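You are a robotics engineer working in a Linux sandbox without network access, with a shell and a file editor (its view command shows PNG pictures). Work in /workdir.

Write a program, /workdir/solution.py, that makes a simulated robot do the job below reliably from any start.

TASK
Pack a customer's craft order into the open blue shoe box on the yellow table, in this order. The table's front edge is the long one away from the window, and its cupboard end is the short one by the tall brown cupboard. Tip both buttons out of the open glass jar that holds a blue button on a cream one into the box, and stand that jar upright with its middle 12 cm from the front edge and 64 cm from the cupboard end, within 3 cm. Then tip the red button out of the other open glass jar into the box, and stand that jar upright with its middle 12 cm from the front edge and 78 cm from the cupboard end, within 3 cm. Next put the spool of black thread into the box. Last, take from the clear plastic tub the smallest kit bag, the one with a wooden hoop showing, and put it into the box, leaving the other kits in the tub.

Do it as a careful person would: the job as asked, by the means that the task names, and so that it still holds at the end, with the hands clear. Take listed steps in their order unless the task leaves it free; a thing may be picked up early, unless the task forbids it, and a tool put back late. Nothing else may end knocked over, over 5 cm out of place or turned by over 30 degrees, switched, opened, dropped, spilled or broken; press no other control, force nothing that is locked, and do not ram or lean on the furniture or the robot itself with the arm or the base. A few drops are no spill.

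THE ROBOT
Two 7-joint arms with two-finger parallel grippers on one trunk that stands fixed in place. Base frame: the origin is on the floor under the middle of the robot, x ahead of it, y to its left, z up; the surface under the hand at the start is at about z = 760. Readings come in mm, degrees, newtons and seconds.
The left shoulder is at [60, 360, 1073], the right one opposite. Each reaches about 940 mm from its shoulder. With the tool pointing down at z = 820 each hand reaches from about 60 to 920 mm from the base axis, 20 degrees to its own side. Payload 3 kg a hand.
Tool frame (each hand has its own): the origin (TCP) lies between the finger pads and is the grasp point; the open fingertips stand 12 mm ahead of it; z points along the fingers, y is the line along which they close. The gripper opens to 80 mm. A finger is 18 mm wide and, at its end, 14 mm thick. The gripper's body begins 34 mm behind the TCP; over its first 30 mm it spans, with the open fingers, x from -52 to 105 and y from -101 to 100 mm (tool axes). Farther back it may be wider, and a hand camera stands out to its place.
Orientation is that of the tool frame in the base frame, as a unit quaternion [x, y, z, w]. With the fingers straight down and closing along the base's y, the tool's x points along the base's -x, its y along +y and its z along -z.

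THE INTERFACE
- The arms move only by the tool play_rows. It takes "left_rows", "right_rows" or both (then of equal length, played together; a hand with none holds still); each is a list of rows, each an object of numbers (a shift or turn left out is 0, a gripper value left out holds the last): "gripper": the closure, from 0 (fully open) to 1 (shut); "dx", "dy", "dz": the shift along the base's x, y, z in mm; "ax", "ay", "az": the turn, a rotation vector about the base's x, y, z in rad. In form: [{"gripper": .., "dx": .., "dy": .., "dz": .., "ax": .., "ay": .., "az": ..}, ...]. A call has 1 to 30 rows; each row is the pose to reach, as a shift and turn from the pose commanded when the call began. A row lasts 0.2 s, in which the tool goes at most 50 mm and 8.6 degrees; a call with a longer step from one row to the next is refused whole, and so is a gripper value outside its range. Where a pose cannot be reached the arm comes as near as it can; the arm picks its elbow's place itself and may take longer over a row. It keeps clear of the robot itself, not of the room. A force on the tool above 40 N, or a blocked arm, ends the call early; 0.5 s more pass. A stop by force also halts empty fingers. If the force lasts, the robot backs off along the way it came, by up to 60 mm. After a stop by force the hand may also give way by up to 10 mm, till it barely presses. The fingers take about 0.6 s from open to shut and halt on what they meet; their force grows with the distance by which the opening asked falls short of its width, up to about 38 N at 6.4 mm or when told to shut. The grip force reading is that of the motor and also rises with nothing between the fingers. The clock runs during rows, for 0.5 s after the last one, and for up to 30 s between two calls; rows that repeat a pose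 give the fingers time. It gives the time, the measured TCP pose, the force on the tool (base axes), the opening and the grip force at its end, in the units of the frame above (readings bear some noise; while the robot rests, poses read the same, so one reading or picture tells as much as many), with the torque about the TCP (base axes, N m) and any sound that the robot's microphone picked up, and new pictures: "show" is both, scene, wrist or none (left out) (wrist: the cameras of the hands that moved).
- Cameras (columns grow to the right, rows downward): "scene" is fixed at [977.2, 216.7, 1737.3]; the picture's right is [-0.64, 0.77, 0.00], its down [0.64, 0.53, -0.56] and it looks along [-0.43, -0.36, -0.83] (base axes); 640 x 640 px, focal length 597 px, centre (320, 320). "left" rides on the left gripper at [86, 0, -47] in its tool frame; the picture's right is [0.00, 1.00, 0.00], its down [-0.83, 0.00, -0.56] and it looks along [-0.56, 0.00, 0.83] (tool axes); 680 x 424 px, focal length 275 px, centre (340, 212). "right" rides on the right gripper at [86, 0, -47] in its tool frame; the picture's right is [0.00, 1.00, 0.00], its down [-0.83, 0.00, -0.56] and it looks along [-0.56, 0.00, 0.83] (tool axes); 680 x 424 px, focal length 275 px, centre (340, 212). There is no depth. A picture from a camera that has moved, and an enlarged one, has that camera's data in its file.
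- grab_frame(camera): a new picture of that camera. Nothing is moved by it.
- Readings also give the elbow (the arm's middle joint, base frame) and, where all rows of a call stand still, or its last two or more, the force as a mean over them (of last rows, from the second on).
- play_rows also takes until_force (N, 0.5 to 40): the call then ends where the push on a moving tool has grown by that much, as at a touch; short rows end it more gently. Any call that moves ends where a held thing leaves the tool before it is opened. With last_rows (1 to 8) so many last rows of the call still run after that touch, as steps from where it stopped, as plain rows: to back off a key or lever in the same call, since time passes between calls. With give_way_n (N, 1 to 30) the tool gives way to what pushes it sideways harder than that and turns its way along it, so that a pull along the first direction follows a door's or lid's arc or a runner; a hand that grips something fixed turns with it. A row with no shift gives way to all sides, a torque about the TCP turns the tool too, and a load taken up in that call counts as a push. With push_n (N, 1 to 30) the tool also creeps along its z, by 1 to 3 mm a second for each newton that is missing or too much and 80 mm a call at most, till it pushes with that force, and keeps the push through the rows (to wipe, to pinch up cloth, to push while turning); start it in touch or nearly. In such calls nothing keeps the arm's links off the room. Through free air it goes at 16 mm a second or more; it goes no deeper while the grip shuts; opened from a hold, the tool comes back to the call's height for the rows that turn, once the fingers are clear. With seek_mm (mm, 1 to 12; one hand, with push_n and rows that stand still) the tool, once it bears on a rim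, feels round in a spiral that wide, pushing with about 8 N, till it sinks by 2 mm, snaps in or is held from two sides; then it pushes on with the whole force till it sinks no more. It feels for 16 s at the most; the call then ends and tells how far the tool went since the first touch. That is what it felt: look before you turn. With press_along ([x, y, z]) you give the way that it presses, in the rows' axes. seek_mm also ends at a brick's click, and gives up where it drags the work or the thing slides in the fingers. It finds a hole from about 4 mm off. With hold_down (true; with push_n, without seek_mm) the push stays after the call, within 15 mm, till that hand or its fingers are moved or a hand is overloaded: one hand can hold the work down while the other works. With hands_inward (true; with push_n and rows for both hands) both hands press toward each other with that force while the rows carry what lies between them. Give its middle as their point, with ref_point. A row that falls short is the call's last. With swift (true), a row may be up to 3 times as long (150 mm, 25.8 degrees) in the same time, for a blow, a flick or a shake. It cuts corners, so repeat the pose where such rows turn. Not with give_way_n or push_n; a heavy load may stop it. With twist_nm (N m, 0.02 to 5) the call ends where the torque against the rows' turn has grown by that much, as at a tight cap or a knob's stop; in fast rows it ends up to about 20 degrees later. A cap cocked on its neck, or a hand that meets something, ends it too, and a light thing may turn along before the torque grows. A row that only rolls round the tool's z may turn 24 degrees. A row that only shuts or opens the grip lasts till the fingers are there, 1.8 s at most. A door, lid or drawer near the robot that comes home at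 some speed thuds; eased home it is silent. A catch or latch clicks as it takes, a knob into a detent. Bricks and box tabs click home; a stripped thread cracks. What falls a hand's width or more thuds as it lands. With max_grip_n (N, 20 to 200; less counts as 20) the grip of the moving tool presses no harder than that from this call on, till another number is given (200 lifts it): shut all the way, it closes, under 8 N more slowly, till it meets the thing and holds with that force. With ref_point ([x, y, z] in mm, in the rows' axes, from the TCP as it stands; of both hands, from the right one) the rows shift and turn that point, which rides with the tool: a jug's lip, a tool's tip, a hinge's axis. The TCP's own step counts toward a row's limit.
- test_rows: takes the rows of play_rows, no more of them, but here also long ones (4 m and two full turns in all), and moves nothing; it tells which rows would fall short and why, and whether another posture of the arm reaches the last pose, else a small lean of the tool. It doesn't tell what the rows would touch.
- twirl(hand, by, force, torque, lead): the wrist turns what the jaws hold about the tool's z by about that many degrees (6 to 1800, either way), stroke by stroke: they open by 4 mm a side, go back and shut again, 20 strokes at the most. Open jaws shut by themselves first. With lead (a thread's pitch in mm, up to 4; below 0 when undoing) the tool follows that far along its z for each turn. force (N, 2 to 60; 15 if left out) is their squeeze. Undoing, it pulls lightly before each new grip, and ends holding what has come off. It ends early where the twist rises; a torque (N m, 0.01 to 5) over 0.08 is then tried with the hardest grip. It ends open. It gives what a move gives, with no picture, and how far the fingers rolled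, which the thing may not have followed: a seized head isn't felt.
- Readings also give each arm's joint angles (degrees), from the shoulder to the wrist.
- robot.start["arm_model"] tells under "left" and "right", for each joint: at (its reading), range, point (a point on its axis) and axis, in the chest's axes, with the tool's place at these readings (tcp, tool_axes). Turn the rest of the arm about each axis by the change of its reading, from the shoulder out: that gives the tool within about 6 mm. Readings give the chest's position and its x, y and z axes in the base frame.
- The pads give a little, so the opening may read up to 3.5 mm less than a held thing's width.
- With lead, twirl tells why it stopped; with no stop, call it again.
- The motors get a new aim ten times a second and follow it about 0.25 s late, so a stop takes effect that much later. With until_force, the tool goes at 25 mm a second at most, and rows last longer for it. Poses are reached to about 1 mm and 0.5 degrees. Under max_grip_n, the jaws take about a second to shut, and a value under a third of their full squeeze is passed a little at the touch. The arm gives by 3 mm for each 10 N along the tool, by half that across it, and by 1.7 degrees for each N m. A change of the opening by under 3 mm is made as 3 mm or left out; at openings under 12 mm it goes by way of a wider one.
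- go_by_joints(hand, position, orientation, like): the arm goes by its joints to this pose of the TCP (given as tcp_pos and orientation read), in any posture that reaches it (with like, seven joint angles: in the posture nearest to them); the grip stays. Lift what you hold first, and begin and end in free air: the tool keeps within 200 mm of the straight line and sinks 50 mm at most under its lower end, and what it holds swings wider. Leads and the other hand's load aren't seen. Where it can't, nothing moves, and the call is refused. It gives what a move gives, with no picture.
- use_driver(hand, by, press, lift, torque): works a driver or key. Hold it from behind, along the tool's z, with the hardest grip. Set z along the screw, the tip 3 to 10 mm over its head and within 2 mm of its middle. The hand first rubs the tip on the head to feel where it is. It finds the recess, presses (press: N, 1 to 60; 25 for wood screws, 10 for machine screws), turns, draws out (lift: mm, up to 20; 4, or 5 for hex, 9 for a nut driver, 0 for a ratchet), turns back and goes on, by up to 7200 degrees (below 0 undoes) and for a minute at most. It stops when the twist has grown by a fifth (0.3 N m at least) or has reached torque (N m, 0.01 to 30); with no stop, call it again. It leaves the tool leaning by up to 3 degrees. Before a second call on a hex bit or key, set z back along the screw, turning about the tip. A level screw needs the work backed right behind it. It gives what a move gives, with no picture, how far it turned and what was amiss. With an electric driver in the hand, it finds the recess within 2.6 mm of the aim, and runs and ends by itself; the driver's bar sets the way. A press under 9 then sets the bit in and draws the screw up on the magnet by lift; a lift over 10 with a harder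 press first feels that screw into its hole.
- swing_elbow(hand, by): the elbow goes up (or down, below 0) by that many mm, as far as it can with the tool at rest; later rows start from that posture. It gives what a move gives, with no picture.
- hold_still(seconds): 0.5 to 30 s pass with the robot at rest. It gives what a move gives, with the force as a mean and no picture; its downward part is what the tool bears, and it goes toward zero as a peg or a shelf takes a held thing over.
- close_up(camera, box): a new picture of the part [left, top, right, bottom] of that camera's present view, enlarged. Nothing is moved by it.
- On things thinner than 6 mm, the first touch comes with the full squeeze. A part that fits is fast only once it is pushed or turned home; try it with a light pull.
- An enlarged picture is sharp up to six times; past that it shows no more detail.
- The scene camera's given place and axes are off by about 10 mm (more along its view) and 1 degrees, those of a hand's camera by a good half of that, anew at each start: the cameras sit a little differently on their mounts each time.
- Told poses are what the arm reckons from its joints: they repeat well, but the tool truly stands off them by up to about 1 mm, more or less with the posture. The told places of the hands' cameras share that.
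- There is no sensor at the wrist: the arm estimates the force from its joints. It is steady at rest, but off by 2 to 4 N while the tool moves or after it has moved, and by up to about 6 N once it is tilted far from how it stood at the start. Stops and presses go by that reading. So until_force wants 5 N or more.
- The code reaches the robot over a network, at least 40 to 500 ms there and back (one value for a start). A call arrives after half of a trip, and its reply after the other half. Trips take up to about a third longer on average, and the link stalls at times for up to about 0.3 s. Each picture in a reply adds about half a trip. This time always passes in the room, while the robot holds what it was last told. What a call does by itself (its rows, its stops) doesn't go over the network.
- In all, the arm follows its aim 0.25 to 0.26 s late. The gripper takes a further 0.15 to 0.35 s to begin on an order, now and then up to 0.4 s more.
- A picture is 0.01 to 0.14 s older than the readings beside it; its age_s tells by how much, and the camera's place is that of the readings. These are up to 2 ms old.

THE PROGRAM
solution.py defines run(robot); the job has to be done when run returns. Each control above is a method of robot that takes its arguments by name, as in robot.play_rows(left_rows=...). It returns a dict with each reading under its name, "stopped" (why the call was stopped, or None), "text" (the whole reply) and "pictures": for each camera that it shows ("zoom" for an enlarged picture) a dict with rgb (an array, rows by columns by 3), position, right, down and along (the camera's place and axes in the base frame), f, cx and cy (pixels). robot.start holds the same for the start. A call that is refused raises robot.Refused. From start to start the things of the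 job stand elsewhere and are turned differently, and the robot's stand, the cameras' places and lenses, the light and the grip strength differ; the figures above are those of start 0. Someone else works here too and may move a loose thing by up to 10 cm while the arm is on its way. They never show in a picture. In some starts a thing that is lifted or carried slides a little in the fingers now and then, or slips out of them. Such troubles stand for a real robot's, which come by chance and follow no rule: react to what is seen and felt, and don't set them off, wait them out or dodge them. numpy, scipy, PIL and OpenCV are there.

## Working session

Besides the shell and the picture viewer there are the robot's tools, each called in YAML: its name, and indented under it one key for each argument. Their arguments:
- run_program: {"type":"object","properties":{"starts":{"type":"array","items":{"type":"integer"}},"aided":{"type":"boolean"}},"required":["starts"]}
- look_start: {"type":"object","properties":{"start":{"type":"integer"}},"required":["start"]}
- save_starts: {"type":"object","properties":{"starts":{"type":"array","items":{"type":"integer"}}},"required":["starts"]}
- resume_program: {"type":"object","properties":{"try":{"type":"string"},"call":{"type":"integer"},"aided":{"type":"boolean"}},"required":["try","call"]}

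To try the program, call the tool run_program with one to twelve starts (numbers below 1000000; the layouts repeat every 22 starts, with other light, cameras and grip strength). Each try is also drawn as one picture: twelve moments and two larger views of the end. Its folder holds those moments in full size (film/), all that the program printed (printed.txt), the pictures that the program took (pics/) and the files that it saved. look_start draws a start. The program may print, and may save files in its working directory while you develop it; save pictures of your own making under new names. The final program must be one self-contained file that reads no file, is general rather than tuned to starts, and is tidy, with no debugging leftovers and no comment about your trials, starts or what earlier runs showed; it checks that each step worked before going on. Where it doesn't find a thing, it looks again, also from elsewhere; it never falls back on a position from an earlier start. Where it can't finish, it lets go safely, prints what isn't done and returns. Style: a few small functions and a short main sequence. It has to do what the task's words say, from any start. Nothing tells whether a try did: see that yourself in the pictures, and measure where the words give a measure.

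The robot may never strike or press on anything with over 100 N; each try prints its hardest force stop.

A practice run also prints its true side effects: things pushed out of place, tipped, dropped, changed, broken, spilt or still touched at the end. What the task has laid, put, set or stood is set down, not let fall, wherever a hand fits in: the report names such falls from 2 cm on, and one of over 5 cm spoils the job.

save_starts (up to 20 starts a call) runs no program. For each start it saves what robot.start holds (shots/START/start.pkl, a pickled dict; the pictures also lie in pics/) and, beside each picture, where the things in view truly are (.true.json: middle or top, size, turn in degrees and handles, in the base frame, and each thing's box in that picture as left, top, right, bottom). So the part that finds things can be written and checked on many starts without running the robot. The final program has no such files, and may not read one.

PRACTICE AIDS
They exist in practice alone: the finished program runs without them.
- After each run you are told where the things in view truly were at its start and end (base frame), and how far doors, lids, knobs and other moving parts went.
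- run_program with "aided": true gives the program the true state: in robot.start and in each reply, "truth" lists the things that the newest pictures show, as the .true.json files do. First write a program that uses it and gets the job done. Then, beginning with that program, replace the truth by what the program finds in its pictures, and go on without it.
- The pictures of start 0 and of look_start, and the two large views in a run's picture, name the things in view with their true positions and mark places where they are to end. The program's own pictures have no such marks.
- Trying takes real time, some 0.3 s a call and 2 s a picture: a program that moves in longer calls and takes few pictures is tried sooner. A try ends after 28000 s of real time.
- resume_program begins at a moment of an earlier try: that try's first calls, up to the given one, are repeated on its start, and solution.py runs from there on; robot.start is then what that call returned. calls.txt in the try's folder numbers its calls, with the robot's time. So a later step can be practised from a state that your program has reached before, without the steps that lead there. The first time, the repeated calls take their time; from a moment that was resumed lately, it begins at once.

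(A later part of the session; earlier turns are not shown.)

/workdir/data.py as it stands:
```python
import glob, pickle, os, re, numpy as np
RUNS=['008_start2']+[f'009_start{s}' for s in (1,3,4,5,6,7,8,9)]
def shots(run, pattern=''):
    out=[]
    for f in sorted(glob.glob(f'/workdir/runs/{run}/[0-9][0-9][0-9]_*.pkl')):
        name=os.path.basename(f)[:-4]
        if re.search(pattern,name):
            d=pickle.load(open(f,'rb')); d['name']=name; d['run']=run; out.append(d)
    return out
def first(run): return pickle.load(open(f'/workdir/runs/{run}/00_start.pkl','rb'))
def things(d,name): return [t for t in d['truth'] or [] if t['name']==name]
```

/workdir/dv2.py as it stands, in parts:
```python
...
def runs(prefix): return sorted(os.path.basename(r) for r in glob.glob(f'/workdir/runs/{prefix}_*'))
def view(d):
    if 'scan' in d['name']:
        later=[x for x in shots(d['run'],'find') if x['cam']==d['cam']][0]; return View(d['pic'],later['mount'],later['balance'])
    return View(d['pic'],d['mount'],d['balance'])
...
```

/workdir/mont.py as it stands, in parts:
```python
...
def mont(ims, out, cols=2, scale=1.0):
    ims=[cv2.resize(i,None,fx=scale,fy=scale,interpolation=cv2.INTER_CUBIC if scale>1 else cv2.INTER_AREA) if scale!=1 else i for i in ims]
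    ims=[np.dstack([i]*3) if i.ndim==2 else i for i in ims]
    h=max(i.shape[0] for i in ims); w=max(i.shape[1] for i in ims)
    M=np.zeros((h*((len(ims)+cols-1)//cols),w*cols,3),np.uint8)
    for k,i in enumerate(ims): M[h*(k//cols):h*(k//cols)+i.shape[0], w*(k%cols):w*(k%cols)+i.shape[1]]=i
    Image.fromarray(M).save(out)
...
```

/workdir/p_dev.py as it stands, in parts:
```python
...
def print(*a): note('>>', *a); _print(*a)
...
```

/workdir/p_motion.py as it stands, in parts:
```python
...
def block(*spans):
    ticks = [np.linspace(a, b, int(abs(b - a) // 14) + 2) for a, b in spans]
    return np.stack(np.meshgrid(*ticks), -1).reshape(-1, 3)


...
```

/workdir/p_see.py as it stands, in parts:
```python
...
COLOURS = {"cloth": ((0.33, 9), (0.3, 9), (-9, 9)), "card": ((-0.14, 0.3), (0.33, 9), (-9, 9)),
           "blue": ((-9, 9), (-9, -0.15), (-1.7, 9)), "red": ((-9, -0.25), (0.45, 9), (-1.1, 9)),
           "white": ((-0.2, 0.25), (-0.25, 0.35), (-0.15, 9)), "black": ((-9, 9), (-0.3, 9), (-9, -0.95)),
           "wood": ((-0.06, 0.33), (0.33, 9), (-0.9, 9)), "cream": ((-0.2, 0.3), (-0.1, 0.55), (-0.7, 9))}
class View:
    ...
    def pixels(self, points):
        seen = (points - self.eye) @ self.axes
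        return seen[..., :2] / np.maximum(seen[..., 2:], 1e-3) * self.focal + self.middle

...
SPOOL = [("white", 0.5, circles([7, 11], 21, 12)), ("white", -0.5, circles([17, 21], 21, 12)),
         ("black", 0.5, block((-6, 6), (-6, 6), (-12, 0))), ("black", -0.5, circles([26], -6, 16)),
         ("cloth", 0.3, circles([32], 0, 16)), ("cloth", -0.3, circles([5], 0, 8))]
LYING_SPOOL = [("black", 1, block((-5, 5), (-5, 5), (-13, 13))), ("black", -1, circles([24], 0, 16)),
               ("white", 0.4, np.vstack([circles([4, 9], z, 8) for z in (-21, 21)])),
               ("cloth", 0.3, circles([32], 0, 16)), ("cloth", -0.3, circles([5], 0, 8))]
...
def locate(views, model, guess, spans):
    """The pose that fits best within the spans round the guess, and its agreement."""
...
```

```bash
cd /workdir && cat p_see.py && cat p_dev.py && cat dv2.py
```

```text
# ---------------------------------------------------------------- seeing

# Limits of yellowness, warmth and lightness (see View.tones), once the cloth has been balanced to CLOTH.
CLOTH = (0.59, 0.92, 0.0)
COLOURS = {"cloth": ((0.33, 9), (0.3, 9), (-9, 9)), "card": ((-0.14, 0.3), (0.33, 9), (-9, 9)),
           "blue": ((-9, 9), (-9, -0.15), (-1.7, 9)), "red": ((-9, -0.25), (0.45, 9), (-1.1, 9)),
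           "white": ((-0.2, 0.25), (-0.25, 0.35), (-0.15, 9)), "black": ((-9, 9), (-0.3, 9), (-9, -0.95)),
           "wood": ((-0.06, 0.33), (0.33, 9), (-0.9, 9)), "cream": ((-0.2, 0.3), (-0.1, 0.55), (-0.7, 9))}


class View:
    """A picture with its camera's corrected place."""

    def __init__(self, picture, mount=np.zeros(6), balance=0.0):
        axes = np.column_stack([picture["right"], picture["down"], picture["along"]])
        self.eye = picture["position"] + axes @ mount[:3]
        self.axes = axes @ Rotation.from_rotvec(mount[3:] / 300).as_matrix()
        self.focal, self.middle = picture["f"], np.array([picture["cx"], picture["cy"]]) - 0.5
        self.rgb, self.balance, self.cues = picture["rgb"], balance, {}

    def rays(self, pixels):
        return np.column_stack([(pixels - self.middle) / self.focal, np.ones(len(pixels))]) @ self.axes.T

    def on_table(self, pixels):
        rays = self.rays(pixels)
        return self.eye + rays * (TABLE - self.eye[2]) / rays[:, 2:]

    def pixels(self, points):
        seen = (points - self.eye) @ self.axes
        return seen[..., :2] / np.maximum(seen[..., 2:], 1e-3) * self.focal + self.middle

    def tones(self):
        red, green, blue = cv2.split(np.log(cv2.GaussianBlur(self.rgb.astype(np.float32), (0, 0), 0.7) + 4))
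        return np.dstack([2.2 * green - 1.2 * red - blue, red - blue, green]) - np.float32(self.balance)

    def cue(self, name):
        """For each pixel, how well it matches a colour, or how much more golden it is than its surroundings."""
        if name not in self.cues and name == "gold":
            gold = self.tones() @ np.float32([-1.8, 0.8, 0])
            self.cues[name] = np.tanh(12 * (gold - cv2.GaussianBlur(gold, (0, 0), 4)))
        elif name not in self.cues:
            tones, (low, high) = self.tones(), np.float32(COLOURS[name]).T
            self.cues[name] = np.clip(0.5 + np.minimum(tones - low, high - tones) / 0.2, 0, 1).prod(2)
        return self.cues[name]

    def sample(self, name, points):
        return cv2.remap(self.cue(name), np.float32(self.pixels(points)), None, cv2.INTER_LINEAR,
                         borderMode=cv2.BORDER_REPLICATE)


def circles(radii, z=0, count=24):
    turns = np.linspace(0, 2 * np.pi, count, endpoint=False)
    return np.vstack([np.column_stack([r * np.cos(turns), r * np.sin(turns), np.full(count, z)]) for r in radii])


def frames(*margins):
    square = block((-35, 35), (-21, 21), (0, 0))[::2] / [35, 21, 1]
    square = np.vstack([square[np.abs(square[:, 0]) == 1] * [1, 0.9, 0], square[np.abs(square[:, 1]) == 1] * [0.9, 1, 0]])
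    return np.vstack([square * [152 + margin, 92 + margin, 0] for margin in margins])


def lines(*margins):
    return np.vstack([block((margin, margin), (-140, 140), (0, 0))[::2] for margin in margins])


# A model lists points about a thing's middle, with the cue that speaks for (+) or against (-) it there.
BOX = [("card", 0.7, frames(-3, -7, -15, -40)), ("blue", -0.7, frames(-3, -7, -15)),
       ("card", -0.7, frames(3, 7, 15, 40)), ("blue", 0.7, frames(3, 7, 15))]
RING = [("gold", 1, circles([28.7], count=72)), ("gold", -1, circles([23, 34], count=48))]
BUTTON = {colour: [(colour, 1, circles([5, 10], count=12)), (colour, -1.5, circles([19, 26], count=12)),
                   ("cloth", 1, circles([22, 34], count=12)), ("cloth", -1, circles([8], count=12))]
          for colour in ("blue", "cream", "red")}
SPOOL = [("white", 0.5, circles([7, 11], 21, 12)), ("white", -0.5, circles([17, 21], 21, 12)),
         ("black", 0.5, block((-6, 6), (-6, 6), (-12, 0))), ("black", -0.5, circles([26], -6, 16)),
         ("cloth", 0.3, circles([32], 0, 16)), ("cloth", -0.3, circles([5], 0, 8))]
LYING_SPOOL = [("black", 1, block((-5, 5), (-5, 5), (-13, 13))), ("black", -1, circles([24], 0, 16)),
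               ("white", 0.4, np.vstack([circles([4, 9], z, 8) for z in (-21, 21)])),
               ("cloth", 0.3, circles([32], 0, 16)), ("cloth", -0.3, circles([5], 0, 8))]
HOOP = [("wood", 1, circles([54.5, 59, 64], count=36)), ("wood", -1, circles([42, 49.5, 69], count=36))]
EDGE = [("cloth", 1, lines(1.5, 5, 12, 30)), ("cloth", -1, lines(-1.5, -5, -12, -40, -100))]


def agreement(views, model, poses):
    """How well the model fits at each pose (x, y, z, turn, tilt), in the two pictures that show it best."""
    turned, scores = Rotation.from_euler("ZY", poses[:, 3:], degrees=True).as_matrix().mT, 0
    for cue, weight, points in model:
        placed = points @ turned + poses[:, None, :3]
        scores += weight * np.array([view.sample(cue, placed).mean(1) for view in views])
    return np.sort(scores, 0)[-2:].mean(0)


def locate(views, model, guess, spans):
    """The pose that fits best within the spans round the guess, and its agreement."""
    low, high = np.subtract(guess, spans), np.add(guess, spans)
    batches = np.random.default_rng(0).uniform(low, high, (8 * len(views), 1000, 5))
    order = np.argsort(-np.concatenate([agreement(views, model, poses) for poses in batches]))
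    best = differential_evolution(
        lambda poses: -agreement(views, model, poses.T), list(zip(low, high)), maxiter=60, tol=0.003, seed=0,
        init=np.vstack(batches)[order[:60]], recombination=0.9, mutation=(0.2, 0.9),
        polish=False, vectorized=True, updating="deferred")
    return best.x, -best.fun


def cloth_balance(pictures):
    tones = np.vstack([View(picture).tones()[::4, ::4].reshape(-1, 3) for picture in pictures])
    return np.median(tones[(tones[:, 0] > 0.3) & (tones[:, 1] > 0.5)], 0) - CLOTH


def mount_error(pictures, balance):
    """The shift and turn of a hand's camera that makes the cloth's weave coincide in all its pictures."""
    sift, features, pairs = cv2.SIFT_create(3000, contrastThreshold=0.01), [], []
    for picture in pictures:
        cloth = np.uint8(View(picture, balance=balance).cue("cloth") > 0.5)
        keys, looks = sift.detectAndCompute(cv2.cvtColor(picture["rgb"], cv2.COLOR_RGB2GRAY), cloth)
        if len(keys) > 10:
            features.append((picture, np.array([key.pt for key in keys]) - 0.25, looks))
    for (one, spots, looks), (two, other_spots, other_looks) in itertools.combinations(features, 2):
        same = np.array([(a.queryIdx, a.trainIdx) for a, b in cv2.BFMatcher().knnMatch(looks, other_looks, k=2)
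                         if a.distance < 0.8 * b.distance], int).reshape(-1, 2)
        pairs.append((one, spots[same[:, 0]], two, other_spots[same[:, 1]]))

    def misfit(mount):
        return np.concatenate([mount / 20] + [(View(one, mount).on_table(a) - View(two, mount).on_table(b)).ravel()
                                              for one, a, two, b in pairs])

    mount = np.zeros(6)
    for scale in (5, 1.5, 0.5):
        mount = least_squares(misfit, mount, loss="cauchy", f_scale=scale).x
    return mount

# ---- dev hooks
import pickle, sys
KEYS = {'the box': 'shoe box', 'jar': 'tall jam jar', 'button': 'coat button', 'spool': 'thread spool', 'hoop': 'dream catcher kit'}
VERBOSE = []
def note(*a):
    VERBOSE.append(' '.join(map(str, a))); open('log.txt', 'w').write('\n'.join(VERBOSE) + '\n')
class Spy:
    def __init__(s, robot):
        s.robot, s.start, s.Refused, s.n, s.last = robot, robot.start, robot.Refused, 0, robot.start
        Spy.truth = robot.start.get('truth') or []; Spy.all = list(Spy.truth)
        pickle.dump(robot.start, open('00_start.pkl', 'wb'))
    def __getattr__(s, name):
        def call(**kw):
            s.n += 1
            f = sys._getframe(1); names = []
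            while f and len(names) < 6:
                if f.f_code.co_name not in ('play', 'glide', 'move', 'travel', 'grip', 'look', 'picture', 'call', 'roll', '<genexpr>', '<lambda>'): names.append(f.f_code.co_name)
                f = f.f_back
            who = '-'.join(n for n in names[:2][::-1] if n != 'persist')
            try: r = getattr(s.robot, name)(**kw)
            except s.Refused as e:
                note(f'#{s.n} {who} {name} REFUSED {e}'); raise
            if name in ('grab_frame', 'close_up'):
                cam = kw['camera']; T = Spy.truth = r.get('truth') or []; Spy.all += T; side = cam if cam != 'scene' else 'left'; q = s.last
                p, A = np.array(q[side + '_tcp_pos']), Rotation.from_quat(q[side + '_orientation']).as_matrix()
                pickle.dump(dict(pic=r['pictures'][cam if name == 'grab_frame' else 'zoom'], cam=cam, p=p, R=A, gap=q[side + '_finger_gap'], truth=T, mount=ARMS[side].mount, balance=ARMS[side].balance), open(f'{s.n:03d}_{who}.pkl', 'wb'))
                seen = [f"{t['name'].split()[-1]}{[int(x) for x in t['centre']]}".replace(' ', '') + (f"t{t['tilt']}" if t.get('tilt') else '') for t in T if 'centre' in t and any(k in t['name'] for k in ('shoe box', 'jam jar', 'coat button', 'thread spool', 'dream'))]
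                seen, s.seen = [x for x in seen if x not in s.__dict__.get('seen', set())], s.__dict__.get('seen', set()) | set(seen)
                note(f'#{s.n} {who} look {cam}', *seen)
            elif name != 'test_rows':
                s.last = r; h = kw.get('hand') or ('right' if 'right_rows' in kw else 'left')
                note(f"#{s.n} {who} {name[:4]} {h[0]} t={r['time_s']} p={[round(x) for x in r[h + '_tcp_pos']]} Fz={r[h + '_contact_force'][2]} gap={r[h + '_finger_gap']}/{r[h + '_grip_force']} q={[int(x) for x in r[h + '_joint angles']]}".replace(', ', ','), (r['stopped'] or '')[:100], *[l for l in r['text'].split('\n') if 'heard' in l])
            return r
        return call
_locate, _init, _print, ARMS = locate, Arm.__init__, print, {}
def init(self, robot, side): _init(self, robot, side); ARMS[side] = self
Arm.__init__ = init
def print(*a): note('>>', *a); _print(*a)
def locate(views, model, guess, spans):
    pose, score = _locate(views, model, guess, spans)
    name = getattr(sys._getframe(1).f_locals.get('self'), 'name', '?'); key = next((v for k, v in KEYS.items() if k in name), None)
    T = [t for t in (Spy.all if len(views) > 1 else Spy.truth) if t['name'] == key]; err = ''
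    if T:
        t = min(T, key=lambda t: apart(t['centre'], pose)); err = f"err={(pose[:2] - t['centre'][:2]).round().astype(int).tolist()}" + (f" dyaw={pose[3] - t['yaw'] % 180:.1f}" if 'box' in name else '')
    if 'table' in name:
        T = [t for t in Spy.all if t['name'] == 'yellow table']; k = int('end' in name)
        if T: err = f"err={pose[k] - T[0]['top'][k] + (160, 860)[k]:.0f} turn={pose[3]:.1f}"
    note(f'    SPOT {name} {pose.round().astype(int).tolist()} s={score:.2f} {err}'.replace(', ', ','))
    return pose, score
_run = run
def run(robot):
    _run(Spy(robot))
from data import *
exec(open('/workdir/p_motion.py').read()+open('/workdir/p_see.py').read()+open('/workdir/p_job.py').read())
import time
from mont import mont
def runs(prefix): return sorted(os.path.basename(r) for r in glob.glob(f'/workdir/runs/{prefix}_*'))
def view(d):
    if 'scan' in d['name']:
        later=[x for x in shots(d['run'],'find') if x['cam']==d['cam']][0]; return View(d['pic'],later['mount'],later['balance'])
    return View(d['pic'],d['mount'],d['balance'])
def near(d,name,p):
    T=[np.array(t['centre']) for t in things(d,name)]
    return min(T,key=lambda c:apart(c,p)) if T else np.full(3,np.nan)
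def draw(v,model,pose):
    im=v.rgb.copy(); R=Rotation.from_euler('ZY',pose[3:],degrees=True).as_matrix()
    for cue,w,P in model[:1]:
        for u in v.pixels(P@R.T+pose[:3]):
            if abs(u).max()<2000: cv2.circle(im,tuple(int(x) for x in u.round()),1,(0,255,0),-1)
    return im
```

```bash
cd /workdir && cat p_motion.py && ls runs | tail -30
```

```text
"""Packs the craft order into the shoe box. Lengths are in mm and angles in degrees, in the base frame."""
import itertools

import cv2
import numpy as np
from scipy.optimize import differential_evolution, least_squares
from scipy.spatial.transform import Rotation

TABLE = 760.0
CLEAR = TABLE + 225
X, Y, Z = np.eye(3)
EYE = np.array([86.0, 0.0, -47.0])
LENS = np.array([[0, -0.8277, -0.5612], [1, 0, 0], [0, -0.5612, 0.8277]])


class Trouble(Exception):
    """A step went wrong; it may be tried again after a new look."""


# ---------------------------------------------------------------- geometry

def rot(axis, angle):
    return Rotation.from_rotvec(np.radians(angle) * axis / np.linalg.norm(axis)).as_matrix()


def heading(azimuth):
    return rot(Z, azimuth)[:, 0]


def at(point, z):
    return np.array([point[0], point[1], z], float)


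def apart(a, b):
    return np.hypot(a[0] - b[0], a[1] - b[1])


def slant(azimuth, lean):
    """Tool axes leaning from straight down towards the azimuth; above 0 the camera is on the low side."""
    return rot(Z, azimuth) @ rot(Y, 180 - lean)


def view_pose(target, azimuth, lean, distance):
    """Tool pose whose camera sees the target from this distance, leaning so far from straight down."""
    axes = slant(azimuth, lean - 34)
    return np.asarray(target, float) - axes @ (distance * LENS[:, 2] + EYE), axes


def block(*spans):
    ticks = [np.linspace(a, b, int(abs(b - a) // 14) + 2) for a, b in spans]
    return np.stack(np.meshgrid(*ticks), -1).reshape(-1, 3)


def hand_points(gap):
    """The gripper, its camera and the wrist, with their way in, as points in the tool frame."""
    wrist = block((-50, 50), (-50, 50), (-100, -260))
    parts = [block((-22, 22), (-101, 101), (-34, -48)), block((-31, 31), (-102, 102), (-50, -160)),
             block((-52, -30), (-20, 20), (-36, -70)), block((78, 110), (-17, 17), (-50, -146)),
             block((30, 80), (-8, 8), (-75, -100)), wrist[np.hypot(wrist[:, 0], wrist[:, 1]) < 56]]
    for side in (-1, 1):
        parts.append(block((-9, 9), (side * gap / 2, side * (gap / 2 + 14)), (12, -8)))
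        parts.append(block((-10, 10), (side * gap / 2, side * (gap / 2 + 26)), (-20, -34)))
    return np.vstack(parts)


# ---------------------------------------------------------------- arms

class Linkage:
    """One arm's joints, to choose postures that stay well inside their ranges."""

    def __init__(self, start, side):
        model, chest = start["arm_model"][side], np.array(start["chest position"])
        self.zero, self.tool = np.array(model["at"]), np.array(model["tool_axes"]).T
        self.low, self.high = np.array(model["range"]).T
        self.points, self.tcp = model["point"] + chest, model["tcp"] + chest
        self.axes = model["axis"] / np.linalg.norm(model["axis"], axis=1, keepdims=True)

    def forward(self, joints):
        turn, shift, points, axes = np.eye(3)[None], np.zeros((len(joints), 3)), [], []
        for point, axis, angle in zip(self.points, self.axes, np.radians(joints - self.zero).T):
            points.append(turn @ point + shift)
            turn = turn @ Rotation.from_rotvec(np.outer(angle, axis)).as_matrix()
            axes.append(turn @ axis)
            shift = points[-1] - turn @ point
        return turn @ self.tcp + shift, turn @ self.tool, np.stack(points, 1), np.stack(axes, 1)

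    def posture(self, position, tool, near):
        """Joint angles for the pose with the elbow high, or None where it is out of reach."""
        seeds = itertools.product((-40, 0, 40), [35], (-30, 0, 30), [110], (-110, 0, 110), [60], (-160, -45, 70))
        joints = np.array([near, *seeds], float)
        for _ in range(30):
            tcp, turn, points, axes = self.forward(joints)
            miss = np.hstack([(position - tcp) / 300, Rotation.from_matrix(tool @ turn.mT).as_rotvec()])
            rates = np.concatenate([np.cross(axes, tcp[:, None] - points) / 300, axes], 2)
            step = np.degrees(rates @ np.linalg.solve(rates.mT @ rates + 1e-3 * np.eye(6), miss[..., None]))[..., 0]
            step /= np.maximum(1, np.abs(step).max(1, keepdims=True) / 25)
            joints = np.clip(joints + step, self.low + [8, 8, 8, 32, 8, 8, 8], self.high - 8)
        margin = np.minimum(joints - self.low, self.high - joints).min(1)
        merit = np.minimum(margin, 30) + points[:, 3, 2] / 8 - np.abs(joints - near).mean(1) / 4
        merit[np.linalg.norm(miss, axis=1) > 0.004] = -np.inf
        return joints[np.argmax(merit)] if np.isfinite(merit.max()) else None


class Arm:
    def __init__(self, robot, side):
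        self.robot, self.side, self.linkage = robot, side, Linkage(robot.start, side)
        self.sign = 1 if side == "left" else -1
        self.mount, self.balance, self.source, self.thuds = np.zeros(6), 0.0, None, 0
        self.read(robot.start)

    def read(self, reply):
        self.position = np.array(reply[self.side + "_tcp_pos"])
        self.axes = Rotation.from_quat(reply[self.side + "_orientation"]).as_matrix()
        self.gap, self.joints = reply[self.side + "_finger_gap"], np.array(reply[self.side + "_joint angles"])
        self.thuds += reply["text"].count("thud")
        return reply["stopped"]

    def picture(self):
        return self.robot.grab_frame(camera=self.side)["pictures"][self.side]

    def look(self):
        return [View(self.picture(), self.mount, self.balance)]

    def bearing(self, point):
        return np.degrees(np.arctan2(*(point[:3] - self.linkage.points[0])[1::-1]))

    def reaches(self, *poses):
        return all(self.linkage.posture(*pose, self.joints) is not None for pose in poses)

    def play(self, poses, gap=None, **options):
        changes = [(*(position - self.position), *Rotation.from_matrix(axes @ self.axes.T).as_rotvec())
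                   for position, axes in poses]
        rows = [dict(zip(("dx", "dy", "dz", "ax", "ay", "az"), map(float, change))) for change in changes]
        if gap is not None:
            rows[0]["gripper"] = 1 - gap / 80
        return self.read(self.robot.play_rows(**{self.side + "_rows": rows}, **options))

    def glide(self, *way, step=40, **options):
        """Goes straight from pose to pose; returns why it stopped early, if it did."""
        poses = []
        for (p, a), (q, b) in itertools.pairwise([(self.position, self.axes), *way]):
            turn = Rotation.from_matrix(b @ a.T).as_rotvec()
            count = int(max(np.linalg.norm(q - p) / step, np.degrees(np.linalg.norm(turn)) / 8)) + 1
            poses += [(p + (q - p) * t, Rotation.from_rotvec(turn * t).as_matrix() @ a)
                      for t in np.arange(1, count + 1) / count]
        for first in range(0, len(poses), 30):
            if stopped := self.play(poses[first:first + 30], **options):
                return stopped

    def move(self, *way, **options):
        stopped = self.glide(*way, **options)
        position, axes = way[-1]
        off = np.degrees(Rotation.from_matrix(axes @ self.axes.T).magnitude())
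        if stopped or np.linalg.norm(position - self.position) > 6 or off > 5:
            raise Trouble(stopped or f"the {self.side} hand fell short")

    def rise(self, height=CLEAR):
        if self.position[2] < height - 40:
            self.glide((at(self.position, height), self.axes), step=25)

    def travel(self, position, axes):
        """Goes through free air into a good posture."""
        joints = self.linkage.posture(position, axes, self.joints)
        if joints is None:
            raise Trouble(f"the {self.side} hand cannot reach there")
        self.rise()
        try:
            stopped = self.read(self.robot.go_by_joints(
                hand=self.side, position=position.tolist(), like=joints.tolist(),
                orientation=Rotation.from_matrix(axes).as_quat().tolist()))
        except self.robot.Refused:
            return self.move((position, axes))
        if stopped:
            raise Trouble(stopped)

    def grip(self, gap):
        self.source = None
        if abs(gap - self.gap) > 2:
            self.read(self.robot.play_rows(**{self.side + "_rows": [{"gripper": 1 - gap / 80}]}))

    def seize(self, thinnest, thickest):
        """Shuts the fingers, and opens them again unless they hold something of this width."""
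        opening = min(self.gap, 80)
        self.grip(0)
        if not thinnest < self.gap < thickest:
            self.grip(opening)
            raise Trouble("the fingers did not get a proper hold")
        self.source = self.position, self.axes

    def holds(self):
        return self.source is not None and self.gap > 0.5

    def set_down(self, position, axes, opening):
        """Lowers the load till it stands, at about this pose; the fingers sink a little as they open, to unhook."""
        self.move((position + 20 * Z, axes), step=25)
        self.glide((position - 12 * Z, axes), step=5, until_force=6)
        self.play([(self.position - 2 * Z, self.axes)], opening)
        self.grip(opening)
009_start1
009_start3
009_start4
009_start5
009_start6
009_start7
009_start8
009_start9
010_start1
010_start4
010_start7
010_start8
011_start1
011_start10
011_start12
011_start13
011_start5
011_start6
012_start5
013_start1
013_start10
013_start12
013_start13
013_start5
013_start6
014_start0
014_start2
014_start4
014_start6
014_start7
```

```bash
cd /workdir && cat e6.py && cat data.py && cat mont.py && ls runs/014_start0 && cat runs/014_start0/log.txt | tail -50
```

```text
def run(robot):
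    bench = Bench(robot); survey(bench); spool = bench.spool
    R = bench.right
    for az, lean in ((0, 55), (-35, 55), (20, 55), (-20, 35), (-45, 45)):
        R.travel(*view_pose(bench.kit.pose[:3], az, lean, 280)); R.look()
    arm = min(bench.arms, key=lambda arm: apart(arm.linkage.points[0], spool.pose))
    stand_by(bench.other(arm), bench.box)
    for _ in range(3):
        try:
            find(arm, spool, arm.bearing(spool.pose), 38, 300); take_spool(bench, arm); break
        except Trouble as e: print(e); arm.rise()
    p, A = arm.source; p = p + [-30, 20, 0] if arm is bench.right else at(bench.mark(150, 800), p[2])
    G = A @ rot(Y, 45)
    arm.move((at(p, 950), G)); arm.set_down(p, G, 70); arm.rise(); robot.hold_still(seconds=2)
    for swing, d in ((0, 300), (-25, 450), (-25, 300), (25, 300), (60, 300), (-70, 300)):
        try: arm.travel(*view_pose(at(p, 775), arm.bearing(p) + swing, 38, d)); arm.look()
        except Trouble as e: print(e)
import glob, pickle, os, re, numpy as np
RUNS=['008_start2']+[f'009_start{s}' for s in (1,3,4,5,6,7,8,9)]
def shots(run, pattern=''):
    out=[]
    for f in sorted(glob.glob(f'/workdir/runs/{run}/[0-9][0-9][0-9]_*.pkl')):
        name=os.path.basename(f)[:-4]
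        if re.search(pattern,name):
            d=pickle.load(open(f,'rb')); d['name']=name; d['run']=run; out.append(d)
    return out
def first(run): return pickle.load(open(f'/workdir/runs/{run}/00_start.pkl','rb'))
def things(d,name): return [t for t in d['truth'] or [] if t['name']==name]
import sys, pickle, numpy as np, cv2
from PIL import Image
def load(p):
    if p.endswith('.pkl'): return pickle.load(open(p,'rb'))['pic']['rgb']
    return np.array(Image.open(p).convert('RGB'))
def mont(ims, out, cols=2, scale=1.0):
    ims=[cv2.resize(i,None,fx=scale,fy=scale,interpolation=cv2.INTER_CUBIC if scale>1 else cv2.INTER_AREA) if scale!=1 else i for i in ims]
    ims=[np.dstack([i]*3) if i.ndim==2 else i for i in ims]
    h=max(i.shape[0] for i in ims); w=max(i.shape[1] for i in ims)
    M=np.zeros((h*((len(ims)+cols-1)//cols),w*cols,3),np.uint8)
    for k,i in enumerate(ims): M[h*(k//cols):h*(k//cols)+i.shape[0], w*(k%cols):w*(k%cols)+i.shape[1]]=i
    Image.fromarray(M).save(out)
if __name__=='__main__':
    mont([load(p) for p in sys.argv[4:]], sys.argv[1], int(sys.argv[2]), float(sys.argv[3]))
002_survey-scan.pkl
004_survey-scan.pkl
006_survey-scan.pkl
008_survey-scan.pkl
00_start.pkl
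010_survey-scan.pkl
012_survey-scan.pkl
014_survey-scan.pkl
016_survey-scan.pkl
018_run-run.pkl
020_run-run.pkl
022_run-run.pkl
024_run-run.pkl
026_run-run.pkl
028_stand_by-find.pkl
030_run-find.pkl
034_take_spool-confirm.pkl
037_run-find.pkl
040_take_spool-confirm.pkl
051_run-run.pkl
053_run-run.pkl
055_run-run.pkl
057_run-run.pkl
059_run-run.pkl
061_run-run.pkl
calls.txt
film
film.png
log.txt
pics
printed.txt
solution.py
#22 run-run look right
#23 run-run go_b r t=57.0 p=[684,-377,1019] Fz=-0.3 gap=80.0/0.0 q=[2,15,-3,106,1,57,17] 
#24 run-run look right
#25 run-run go_b r t=58.8 p=[678,-328,1004] Fz=-0.2 gap=80.0/0.0 q=[10,12,-6,114,-9,46,55] 
#26 run-run look right
#27 stand_by-find go_b r t=63.2 p=[406,-513,1292] Fz=0.7 gap=80.0/0.1 q=[-14,-29,-11,115,8,95,-94] 
#28 stand_by-find look right
    SPOT the box [540,-143,876,83,0] s=0.67 err=[-2,-3] dyaw=0.5
#29 run-find go_b l t=66.1 p=[681,80,976] Fz=-1.6 gap=80.0/0.0 q=[21,26,2,97,-1,52,0] 
#30 run-find look left
    SPOT the spool [767,38,781,0,0] s=0.98 err=[-4,0]
    SPOT the spool [766,40,774,163,90] s=1.01 err=[-5,2]
#31 run-take_spool play l t=68.2 p=[681,78,976] Fz=-1.3 gap=64.0/0.1 q=[21,26,2,97,-1,52,1] 
#32 run-take_spool go_b l t=72.5 p=[767,38,985] Fz=-0.1 gap=64.0/0.0 q=[22,50,3,54,-2,75,-133] 
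#33 run-take_spool play l t=74.2 p=[768,38,832] Fz=0.3 gap=64.0/0.0 q=[23,60,1,59,-1,60,-134] 
#34 take_spool-confirm look left
    SPOT the spool [773,40,781,0,0] s=1.12 err=[2,2]
    SPOT the spool [775,38,774,33,90] s=0.99 err=[4,0]
>> the spool is not where it was
#35 run-rise play l t=76.5 p=[768,38,984] Fz=-0.9 gap=64.0/0.0 q=[22,50,3,53,-2,75,-133] 
#36 run-find go_b l t=80.5 p=[685,79,976] Fz=-0.3 gap=64.0/0.1 q=[22,27,1,96,0,53,0] 
#37 run-find look left
    SPOT the spool [768,39,781,0,0] s=0.99 err=[-3,1]
    SPOT the spool [765,40,774,165,90] s=0.96 err=[-6,2]
#38 run-take_spool go_b l t=84.9 p=[768,39,985] Fz=-0.8 gap=64.0/0.0 q=[22,50,3,54,-3,75,-134] 
#39 run-take_spool play l t=86.6 p=[769,39,832] Fz=1.0 gap=64.0/0.1 q=[23,60,1,59,-1,60,-134] 
#40 take_spool-confirm look left
    SPOT the spool [772,40,781,0,0] s=1.15 err=[1,2]
    SPOT the spool [775,38,774,30,90] s=1.01 err=[4,0]
#41 run-take_spool play l t=88.2 p=[768,39,785] Fz=-0.2 gap=64.0/0.0 q=[23,65,2,57,-2,57,-134] 
#42 take_spool-seize play l t=89.6 p=[768,39,785] Fz=-0.3 gap=16.0/38.0 q=[23,65,2,57,-2,57,-133] 
#43 run-take_spool play l t=91.5 p=[768,39,985] Fz=-0.7 gap=16.0/37.7 q=[22,50,3,53,-3,75,-134] 
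#44 run-run play l t=94.1 p=[533,256,950] Fz=-0.2 gap=16.0/37.9 q=[33,-4,-20,148,-99,24,-55] 
#45 run-set_down play l t=95.9 p=[534,255,805] Fz=0.9 gap=16.0/37.9 q=[34,21,-18,139,-125,25,-18] 
#46 run-set_down play l t=97.7 p=[533,255,785] Fz=2.2 gap=16.0/38.2 q=[33,24,-16,137,-127,26,-14] stopped in row 6 (left hand): the force on the tool changed by as much as was asked; the commanded p
#47 run-set_down play l t=99.0 p=[533,256,783] Fz=1.0 gap=69.5/0.1 q=[33,25,-16,137,-128,26,-14] 
#48 run-rise play l t=101.4 p=[533,256,986] Fz=-1.4 gap=69.5/0.0 q=[33,-10,-20,149,-90,26,-66] 
#49 run-run hold l t=103.9 p=[533,256,986] Fz=-1.4 gap=69.5/0.1 q=[33,-10,-20,149,-90,26,-66] 
#50 run-run go_b l t=106.6 p=[439,276,970] Fz=1.0 gap=69.5/0.0 q=[30,-21,-19,157,-11,39,8] 
#51 run-run look left spool[522,254,774]t90
#52 run-run go_b l t=108.3 p=[384,370,1088] Fz=-1.5 gap=69.5/0.1 q=[16,-46,-17,156,-11,66,-29] 
#53 run-run look left
#54 run-run go_b l t=110.0 p=[457,314,970] Fz=0.9 gap=69.5/0.0 q=[21,-18,-16,155,-4,39,-28] 
#55 run-run look left
#56 run-run go_b l t=112.3 p=[439,235,970] Fz=-0.6 gap=69.5/0.0 q=[20,-18,-1,155,-3,39,34] 
#57 run-run look left
#58 run-run go_b l t=114.1 p=[468,185,970] Fz=-0.7 gap=69.5/0.2 q=[19,-9,4,146,-4,42,75] 
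#59 run-run look left
#60 run-run go_b l t=118.7 p=[521,351,970] Fz=-1.2 gap=69.5/0.1 q=[19,-7,-19,142,2,43,-83] 
#61 run-run look left
```

```bash
cd /workdir && cat > t1.py <<'EOF'
from dv2 import *
ims=[]
for run in runs('014'):
    S=shots(run,'run-run')
    for d in S[-6:]:
        v=view(d); t=things(d,'thread spool')
        if not t: print(run,d['name'],'no truth'); continue
        t=t[0]; u=v.pixels(np.array(t['centre'])).round().astype(int)
        im=cv2.copyMakeBorder(v.rgb,50,50,50,50,cv2.BORDER_CONSTANT)[u[1]+10:u[1]+90,u[0]+10:u[0]+90]
        ims.append(im)
    print(t)
mont(ims,'v/a.png',6,2.5)
EOF
python3 t1.py
```

```text
{'name': 'thread spool', 'centre': [522.0, 254.0, 774.0], 'size': [28.0, 28.0, 43.0], 'yaw': -72.0, 'tilt': 90, 'foot_top_z': [756.0, 793.0]}
{'name': 'thread spool', 'centre': [575.0, 305.0, 774.0], 'size': [28.0, 28.0, 43.0], 'yaw': -75.0, 'tilt': 90, 'foot_top_z': [754.0, 794.0]}
{'name': 'thread spool', 'centre': [526.0, 351.0, 774.0], 'size': [28.0, 28.0, 43.0], 'yaw': -65.0, 'tilt': 90, 'foot_top_z': [756.0, 792.0]}
{'name': 'thread spool', 'centre': [548.0, 260.0, 774.0], 'size': [28.0, 28.0, 43.0], 'yaw': -70.0, 'tilt': 90, 'foot_top_z': [755.0, 793.0]}
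{'name': 'thread spool', 'centre': [477.0, 363.0, 774.0], 'size': [28.0, 28.0, 43.0], 'yaw': 58.0, 'tilt': 90, 'foot_top_z': [754.0, 794.0]}
```

View /workdir/v/a.png

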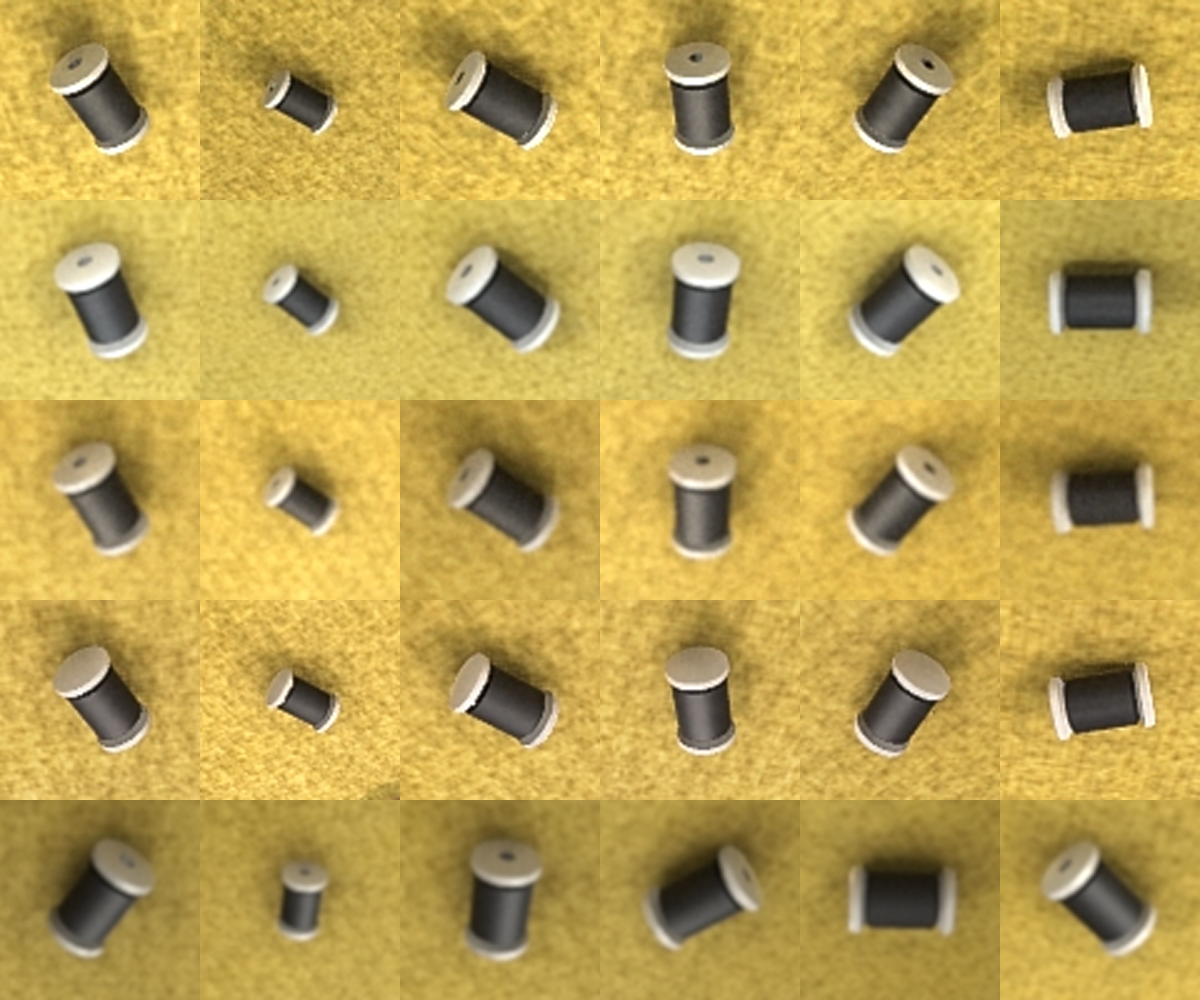

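```bash
cd /workdir && cat > t2.py <<'EOF'
from dv2 import *
COLOURS['black']=((-0.45,9),(-0.3,1.05),(-9,-0.95))
def model(k):
    thread=block((-10,-10),(-5,5),(-11,11)); rims=np.vstack([block((-12,-12),(-4,4),(z,z)) for z in (-19.5,19.5)])
    beside=np.vstack([block((0,0),(y,y),(-14,14)) for y in (-22,22)]); ends=np.vstack([block((-12,-12),(-4,4),(z,z)) for z in (-28,28)])
    if k==0: return LYING_SPOOL
    if k==1: return [('black',0.5,thread),('black',-0.5,np.vstack([rims,beside,ends])),('white',0.5,rims),('white',-0.5,np.vstack([thread,beside])),('cloth',0.3,beside),('cloth',-0.3,np.vstack([thread,rims]))]
    if k==2: return [('black',0.6,block((-10,0),(-6,6),(-11,11))),('black',-0.6,np.vstack([rims,beside,ends])),('white',0.4,rims),('white',-0.4,np.vstack([thread,beside])),('cloth',0.3,beside),('cloth',-0.3,np.vstack([thread,rims]))]
def fit(V,c,reach=130):
    out=[]
    p,s=locate(V,SPOOL,[c[0]+20,c[1]-30,781,0,0],[reach,reach,0,0,0]); out.append(f'stand {s:.2f} {(p[:2]-c[:2]).round()}')
    for k in (0,1,2):
        p,s=locate(V,model(k),[c[0]+20,c[1]-30,774,90,90],[reach,reach,0,90,0]); out.append(f'L{k} {s:.2f} {(p[:2]-c[:2]).round()} {p[3]:.0f}')
    return ' | '.join(out)
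from multiprocessing import Pool
def job(run):
    L=[]
    S=shots(run,'run-run')[-6:]; t=things(S[0],'thread spool')[0]; c=np.array(t['centre']); V=[view(d) for d in S]
    for pair in ((0,2),(2,3),(0,4),(0,5),(3,4)):
        L.append(f"{run} lying {t['yaw']%180} {pair} "+fit([V[i] for i in pair],c))
    F=shots(run,'run-find|take_spool-confirm')[-2:]; c=np.array(things(F[0],'thread spool')[0]['centre'])
    L.append(f'{run} standing '+fit([view(d) for d in F],c))
    return '\n'.join(L)
print('\n'.join(Pool(5).map(job,runs('014'))))
EOF
time python3 t2.py
```

```text
014_start0 lying 108.0 (0, 2) stand 0.63 [1. 4.] | L0 0.83 [1. 6.] 15 | L1 1.05 [-3.  3.] 20 | L2 1.00 [-1.  2.] 22
014_start0 lying 108.0 (2, 3) stand 0.61 [-1.  3.] | L0 0.81 [5. 7.] 14 | L1 1.04 [-3.  3.] 20 | L2 0.98 [-1.  2.] 20
014_start0 lying 108.0 (0, 4) stand 0.56 [1. 3.] | L0 0.77 [6. 5.] 15 | L1 0.97 [-2.  1.] 21 | L2 0.89 [-1. -2.] 27
014_start0 lying 108.0 (0, 5) stand 0.70 [-5.  1.] | L0 0.94 [-1.  2.] 17 | L1 1.16 [-2.  3.] 15 | L2 1.14 [-1.  3.] 15
014_start0 lying 108.0 (3, 4) stand 0.55 [-0.  2.] | L0 0.79 [6. 5.] 14 | L1 1.02 [-2.  1.] 17 | L2 0.90 [-1. -1.] 29
014_start0 standing stand 1.00 [1. 1.] | L0 0.86 [3. 1.] 9 | L1 0.57 [17.  9.] 29 | L2 0.67 [-0.  1.] 2
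014_start2 lying 105.0 (0, 2) stand 0.64 [-0.  3.] | L0 0.87 [2. 5.] 13 | L1 1.07 [-3.  4.] 20 | L2 0.98 [-2.  3.] 16
014_start2 lying 105.0 (2, 3) stand 0.61 [-0.  3.] | L0 0.86 [2. 5.] 14 | L1 1.05 [-3.  3.] 20 | L2 0.97 [-2.  3.] 15
014_start2 lying 105.0 (0, 4) stand 0.56 [-1.  3.] | L0 0.78 [6. 4.] 8 | L1 0.92 [-2.  1.] 15 | L2 0.88 [-1. -1.] 19
014_start2 lying 105.0 (0, 5) stand 0.65 [-3.  2.] | L0 0.97 [-1.  5.] 11 | L1 1.07 [-2.  4.] 15 | L2 1.03 [-0.  5.] 11
014_start2 lying 105.0 (3, 4) stand 0.57 [-2. -2.] | L0 0.82 [ 4. -2.] 17 | L1 0.99 [-2.  1.] 15 | L2 0.94 [-1. -5.] 16
014_start2 standing stand 1.15 [1. 2.] | L0 0.97 [-3.  1.] 174 | L1 0.71 [5. 3.] 0 | L2 0.73 [-1.  1.] 171
014_start4 lying 115.0 (0, 2) stand 0.67 [-1.  9.] | L0 0.85 [2. 7.] 11 | L1 1.04 [-2.  3.] 29 | L2 0.98 [-3.  5.] 25
014_start4 lying 115.0 (2, 3) stand 0.61 [-1.  3.] | L0 0.83 [5. 6.] 23 | L1 1.05 [-1.  2.] 26 | L2 0.98 [-1.  2.] 22
014_start4 lying 115.0 (0, 4) stand 0.51 [-1.  2.] | L0 0.73 [4. 8.] 34 | L1 0.98 [-2.  1.] 24 | L2 0.87 [-1.  1.] 27
014_start4 lying 115.0 (0, 5) stand 0.69 [-3.  3.] | L0 0.98 [-1.  6.] 14 | L1 1.16 [-1.  3.] 25 | L2 1.13 [-1.  3.] 21
014_start4 lying 115.0 (3, 4) stand 0.51 [-1.  3.] | L0 0.78 [5. 7.] 28 | L1 1.02 [-1.  1.] 25 | L2 0.90 [-1.  0.] 25
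014_start4 standing stand 1.05 [1. 2.] | L0 0.84 [6. 0.] 2 | L1 0.63 [ 5. -2.] 175 | L2 0.63 [4. 1.] 162
014_start6 lying 110.0 (0, 2) stand 0.61 [1. 8.] | L0 0.87 [1. 6.] 17 | L1 1.03 [-3.  5.] 25 | L2 0.98 [-2.  4.] 19
014_start6 lying 110.0 (2, 3) stand 0.61 [-2.  3.] | L0 0.85 [4. 7.] 19 | L1 1.00 [-3.  4.] 23 | L2 0.95 [-1.  4.] 23
014_start6 lying 110.0 (0, 4) stand 0.52 [4. 3.] | L0 0.79 [7. 8.] 32 | L1 0.95 [0. 3.] 15 | L2 0.88 [0. 2.] 16
014_start6 lying 110.0 (0, 5) stand 0.63 [-6.  6.] | L0 0.94 [-0.  3.] 17 | L1 1.08 [-1.  4.] 20 | L2 1.08 [-1.  3.] 16
014_start6 lying 110.0 (3, 4) stand 0.50 [4. 5.] | L0 0.77 [10.  7.] 16 | L1 1.02 [-0.  3.] 18 | L2 0.90 [0. 2.] 18
014_start6 standing stand 1.11 [-1.  0.] | L0 0.84 [-4.  0.] 173 | L1 0.68 [-8. -1.] 22 | L2 0.75 [-10.   0.] 175
014_start7 lying 58.0 (0, 2) stand 0.64 [-4. -1.] | L0 0.82 [ 5. -8.] 148 | L1 1.05 [-1. -0.] 146 | L2 0.97 [-1. -0.] 152
014_start7 lying 58.0 (2, 3) stand 0.64 [-3. -4.] | L0 0.81 [ 3. -3.] 145 | L1 1.05 [-2. -1.] 148 | L2 0.98 [-2. -0.] 147
014_start7 lying 58.0 (0, 4) stand 0.72 [-5. -2.] | L0 0.95 [-3. -6.] 154 | L1 1.15 [-2. -2.] 145 | L2 1.12 [-2. -2.] 147
014_start7 lying 58.0 (0, 5) stand 0.55 [-1. -5.] | L0 0.75 [ 4. -8.] 143 | L1 1.04 [-1. -0.] 148 | L2 0.91 [0. 0.] 150
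014_start7 lying 58.0 (3, 4) stand 0.76 [-0. -7.] | L0 0.95 [-1. -2.] 149 | L1 1.16 [-1. -2.] 146 | L2 1.17 [-3. -4.] 144
014_start7 standing stand 1.11 [-1. -0.] | L0 1.07 [-1.  1.] 155 | L1 0.77 [ 4. -3.] 163 | L2 0.81 [ 3. -2.] 163
real	0m14.805s
user	0m28.512s
sys	0m0.528s
```

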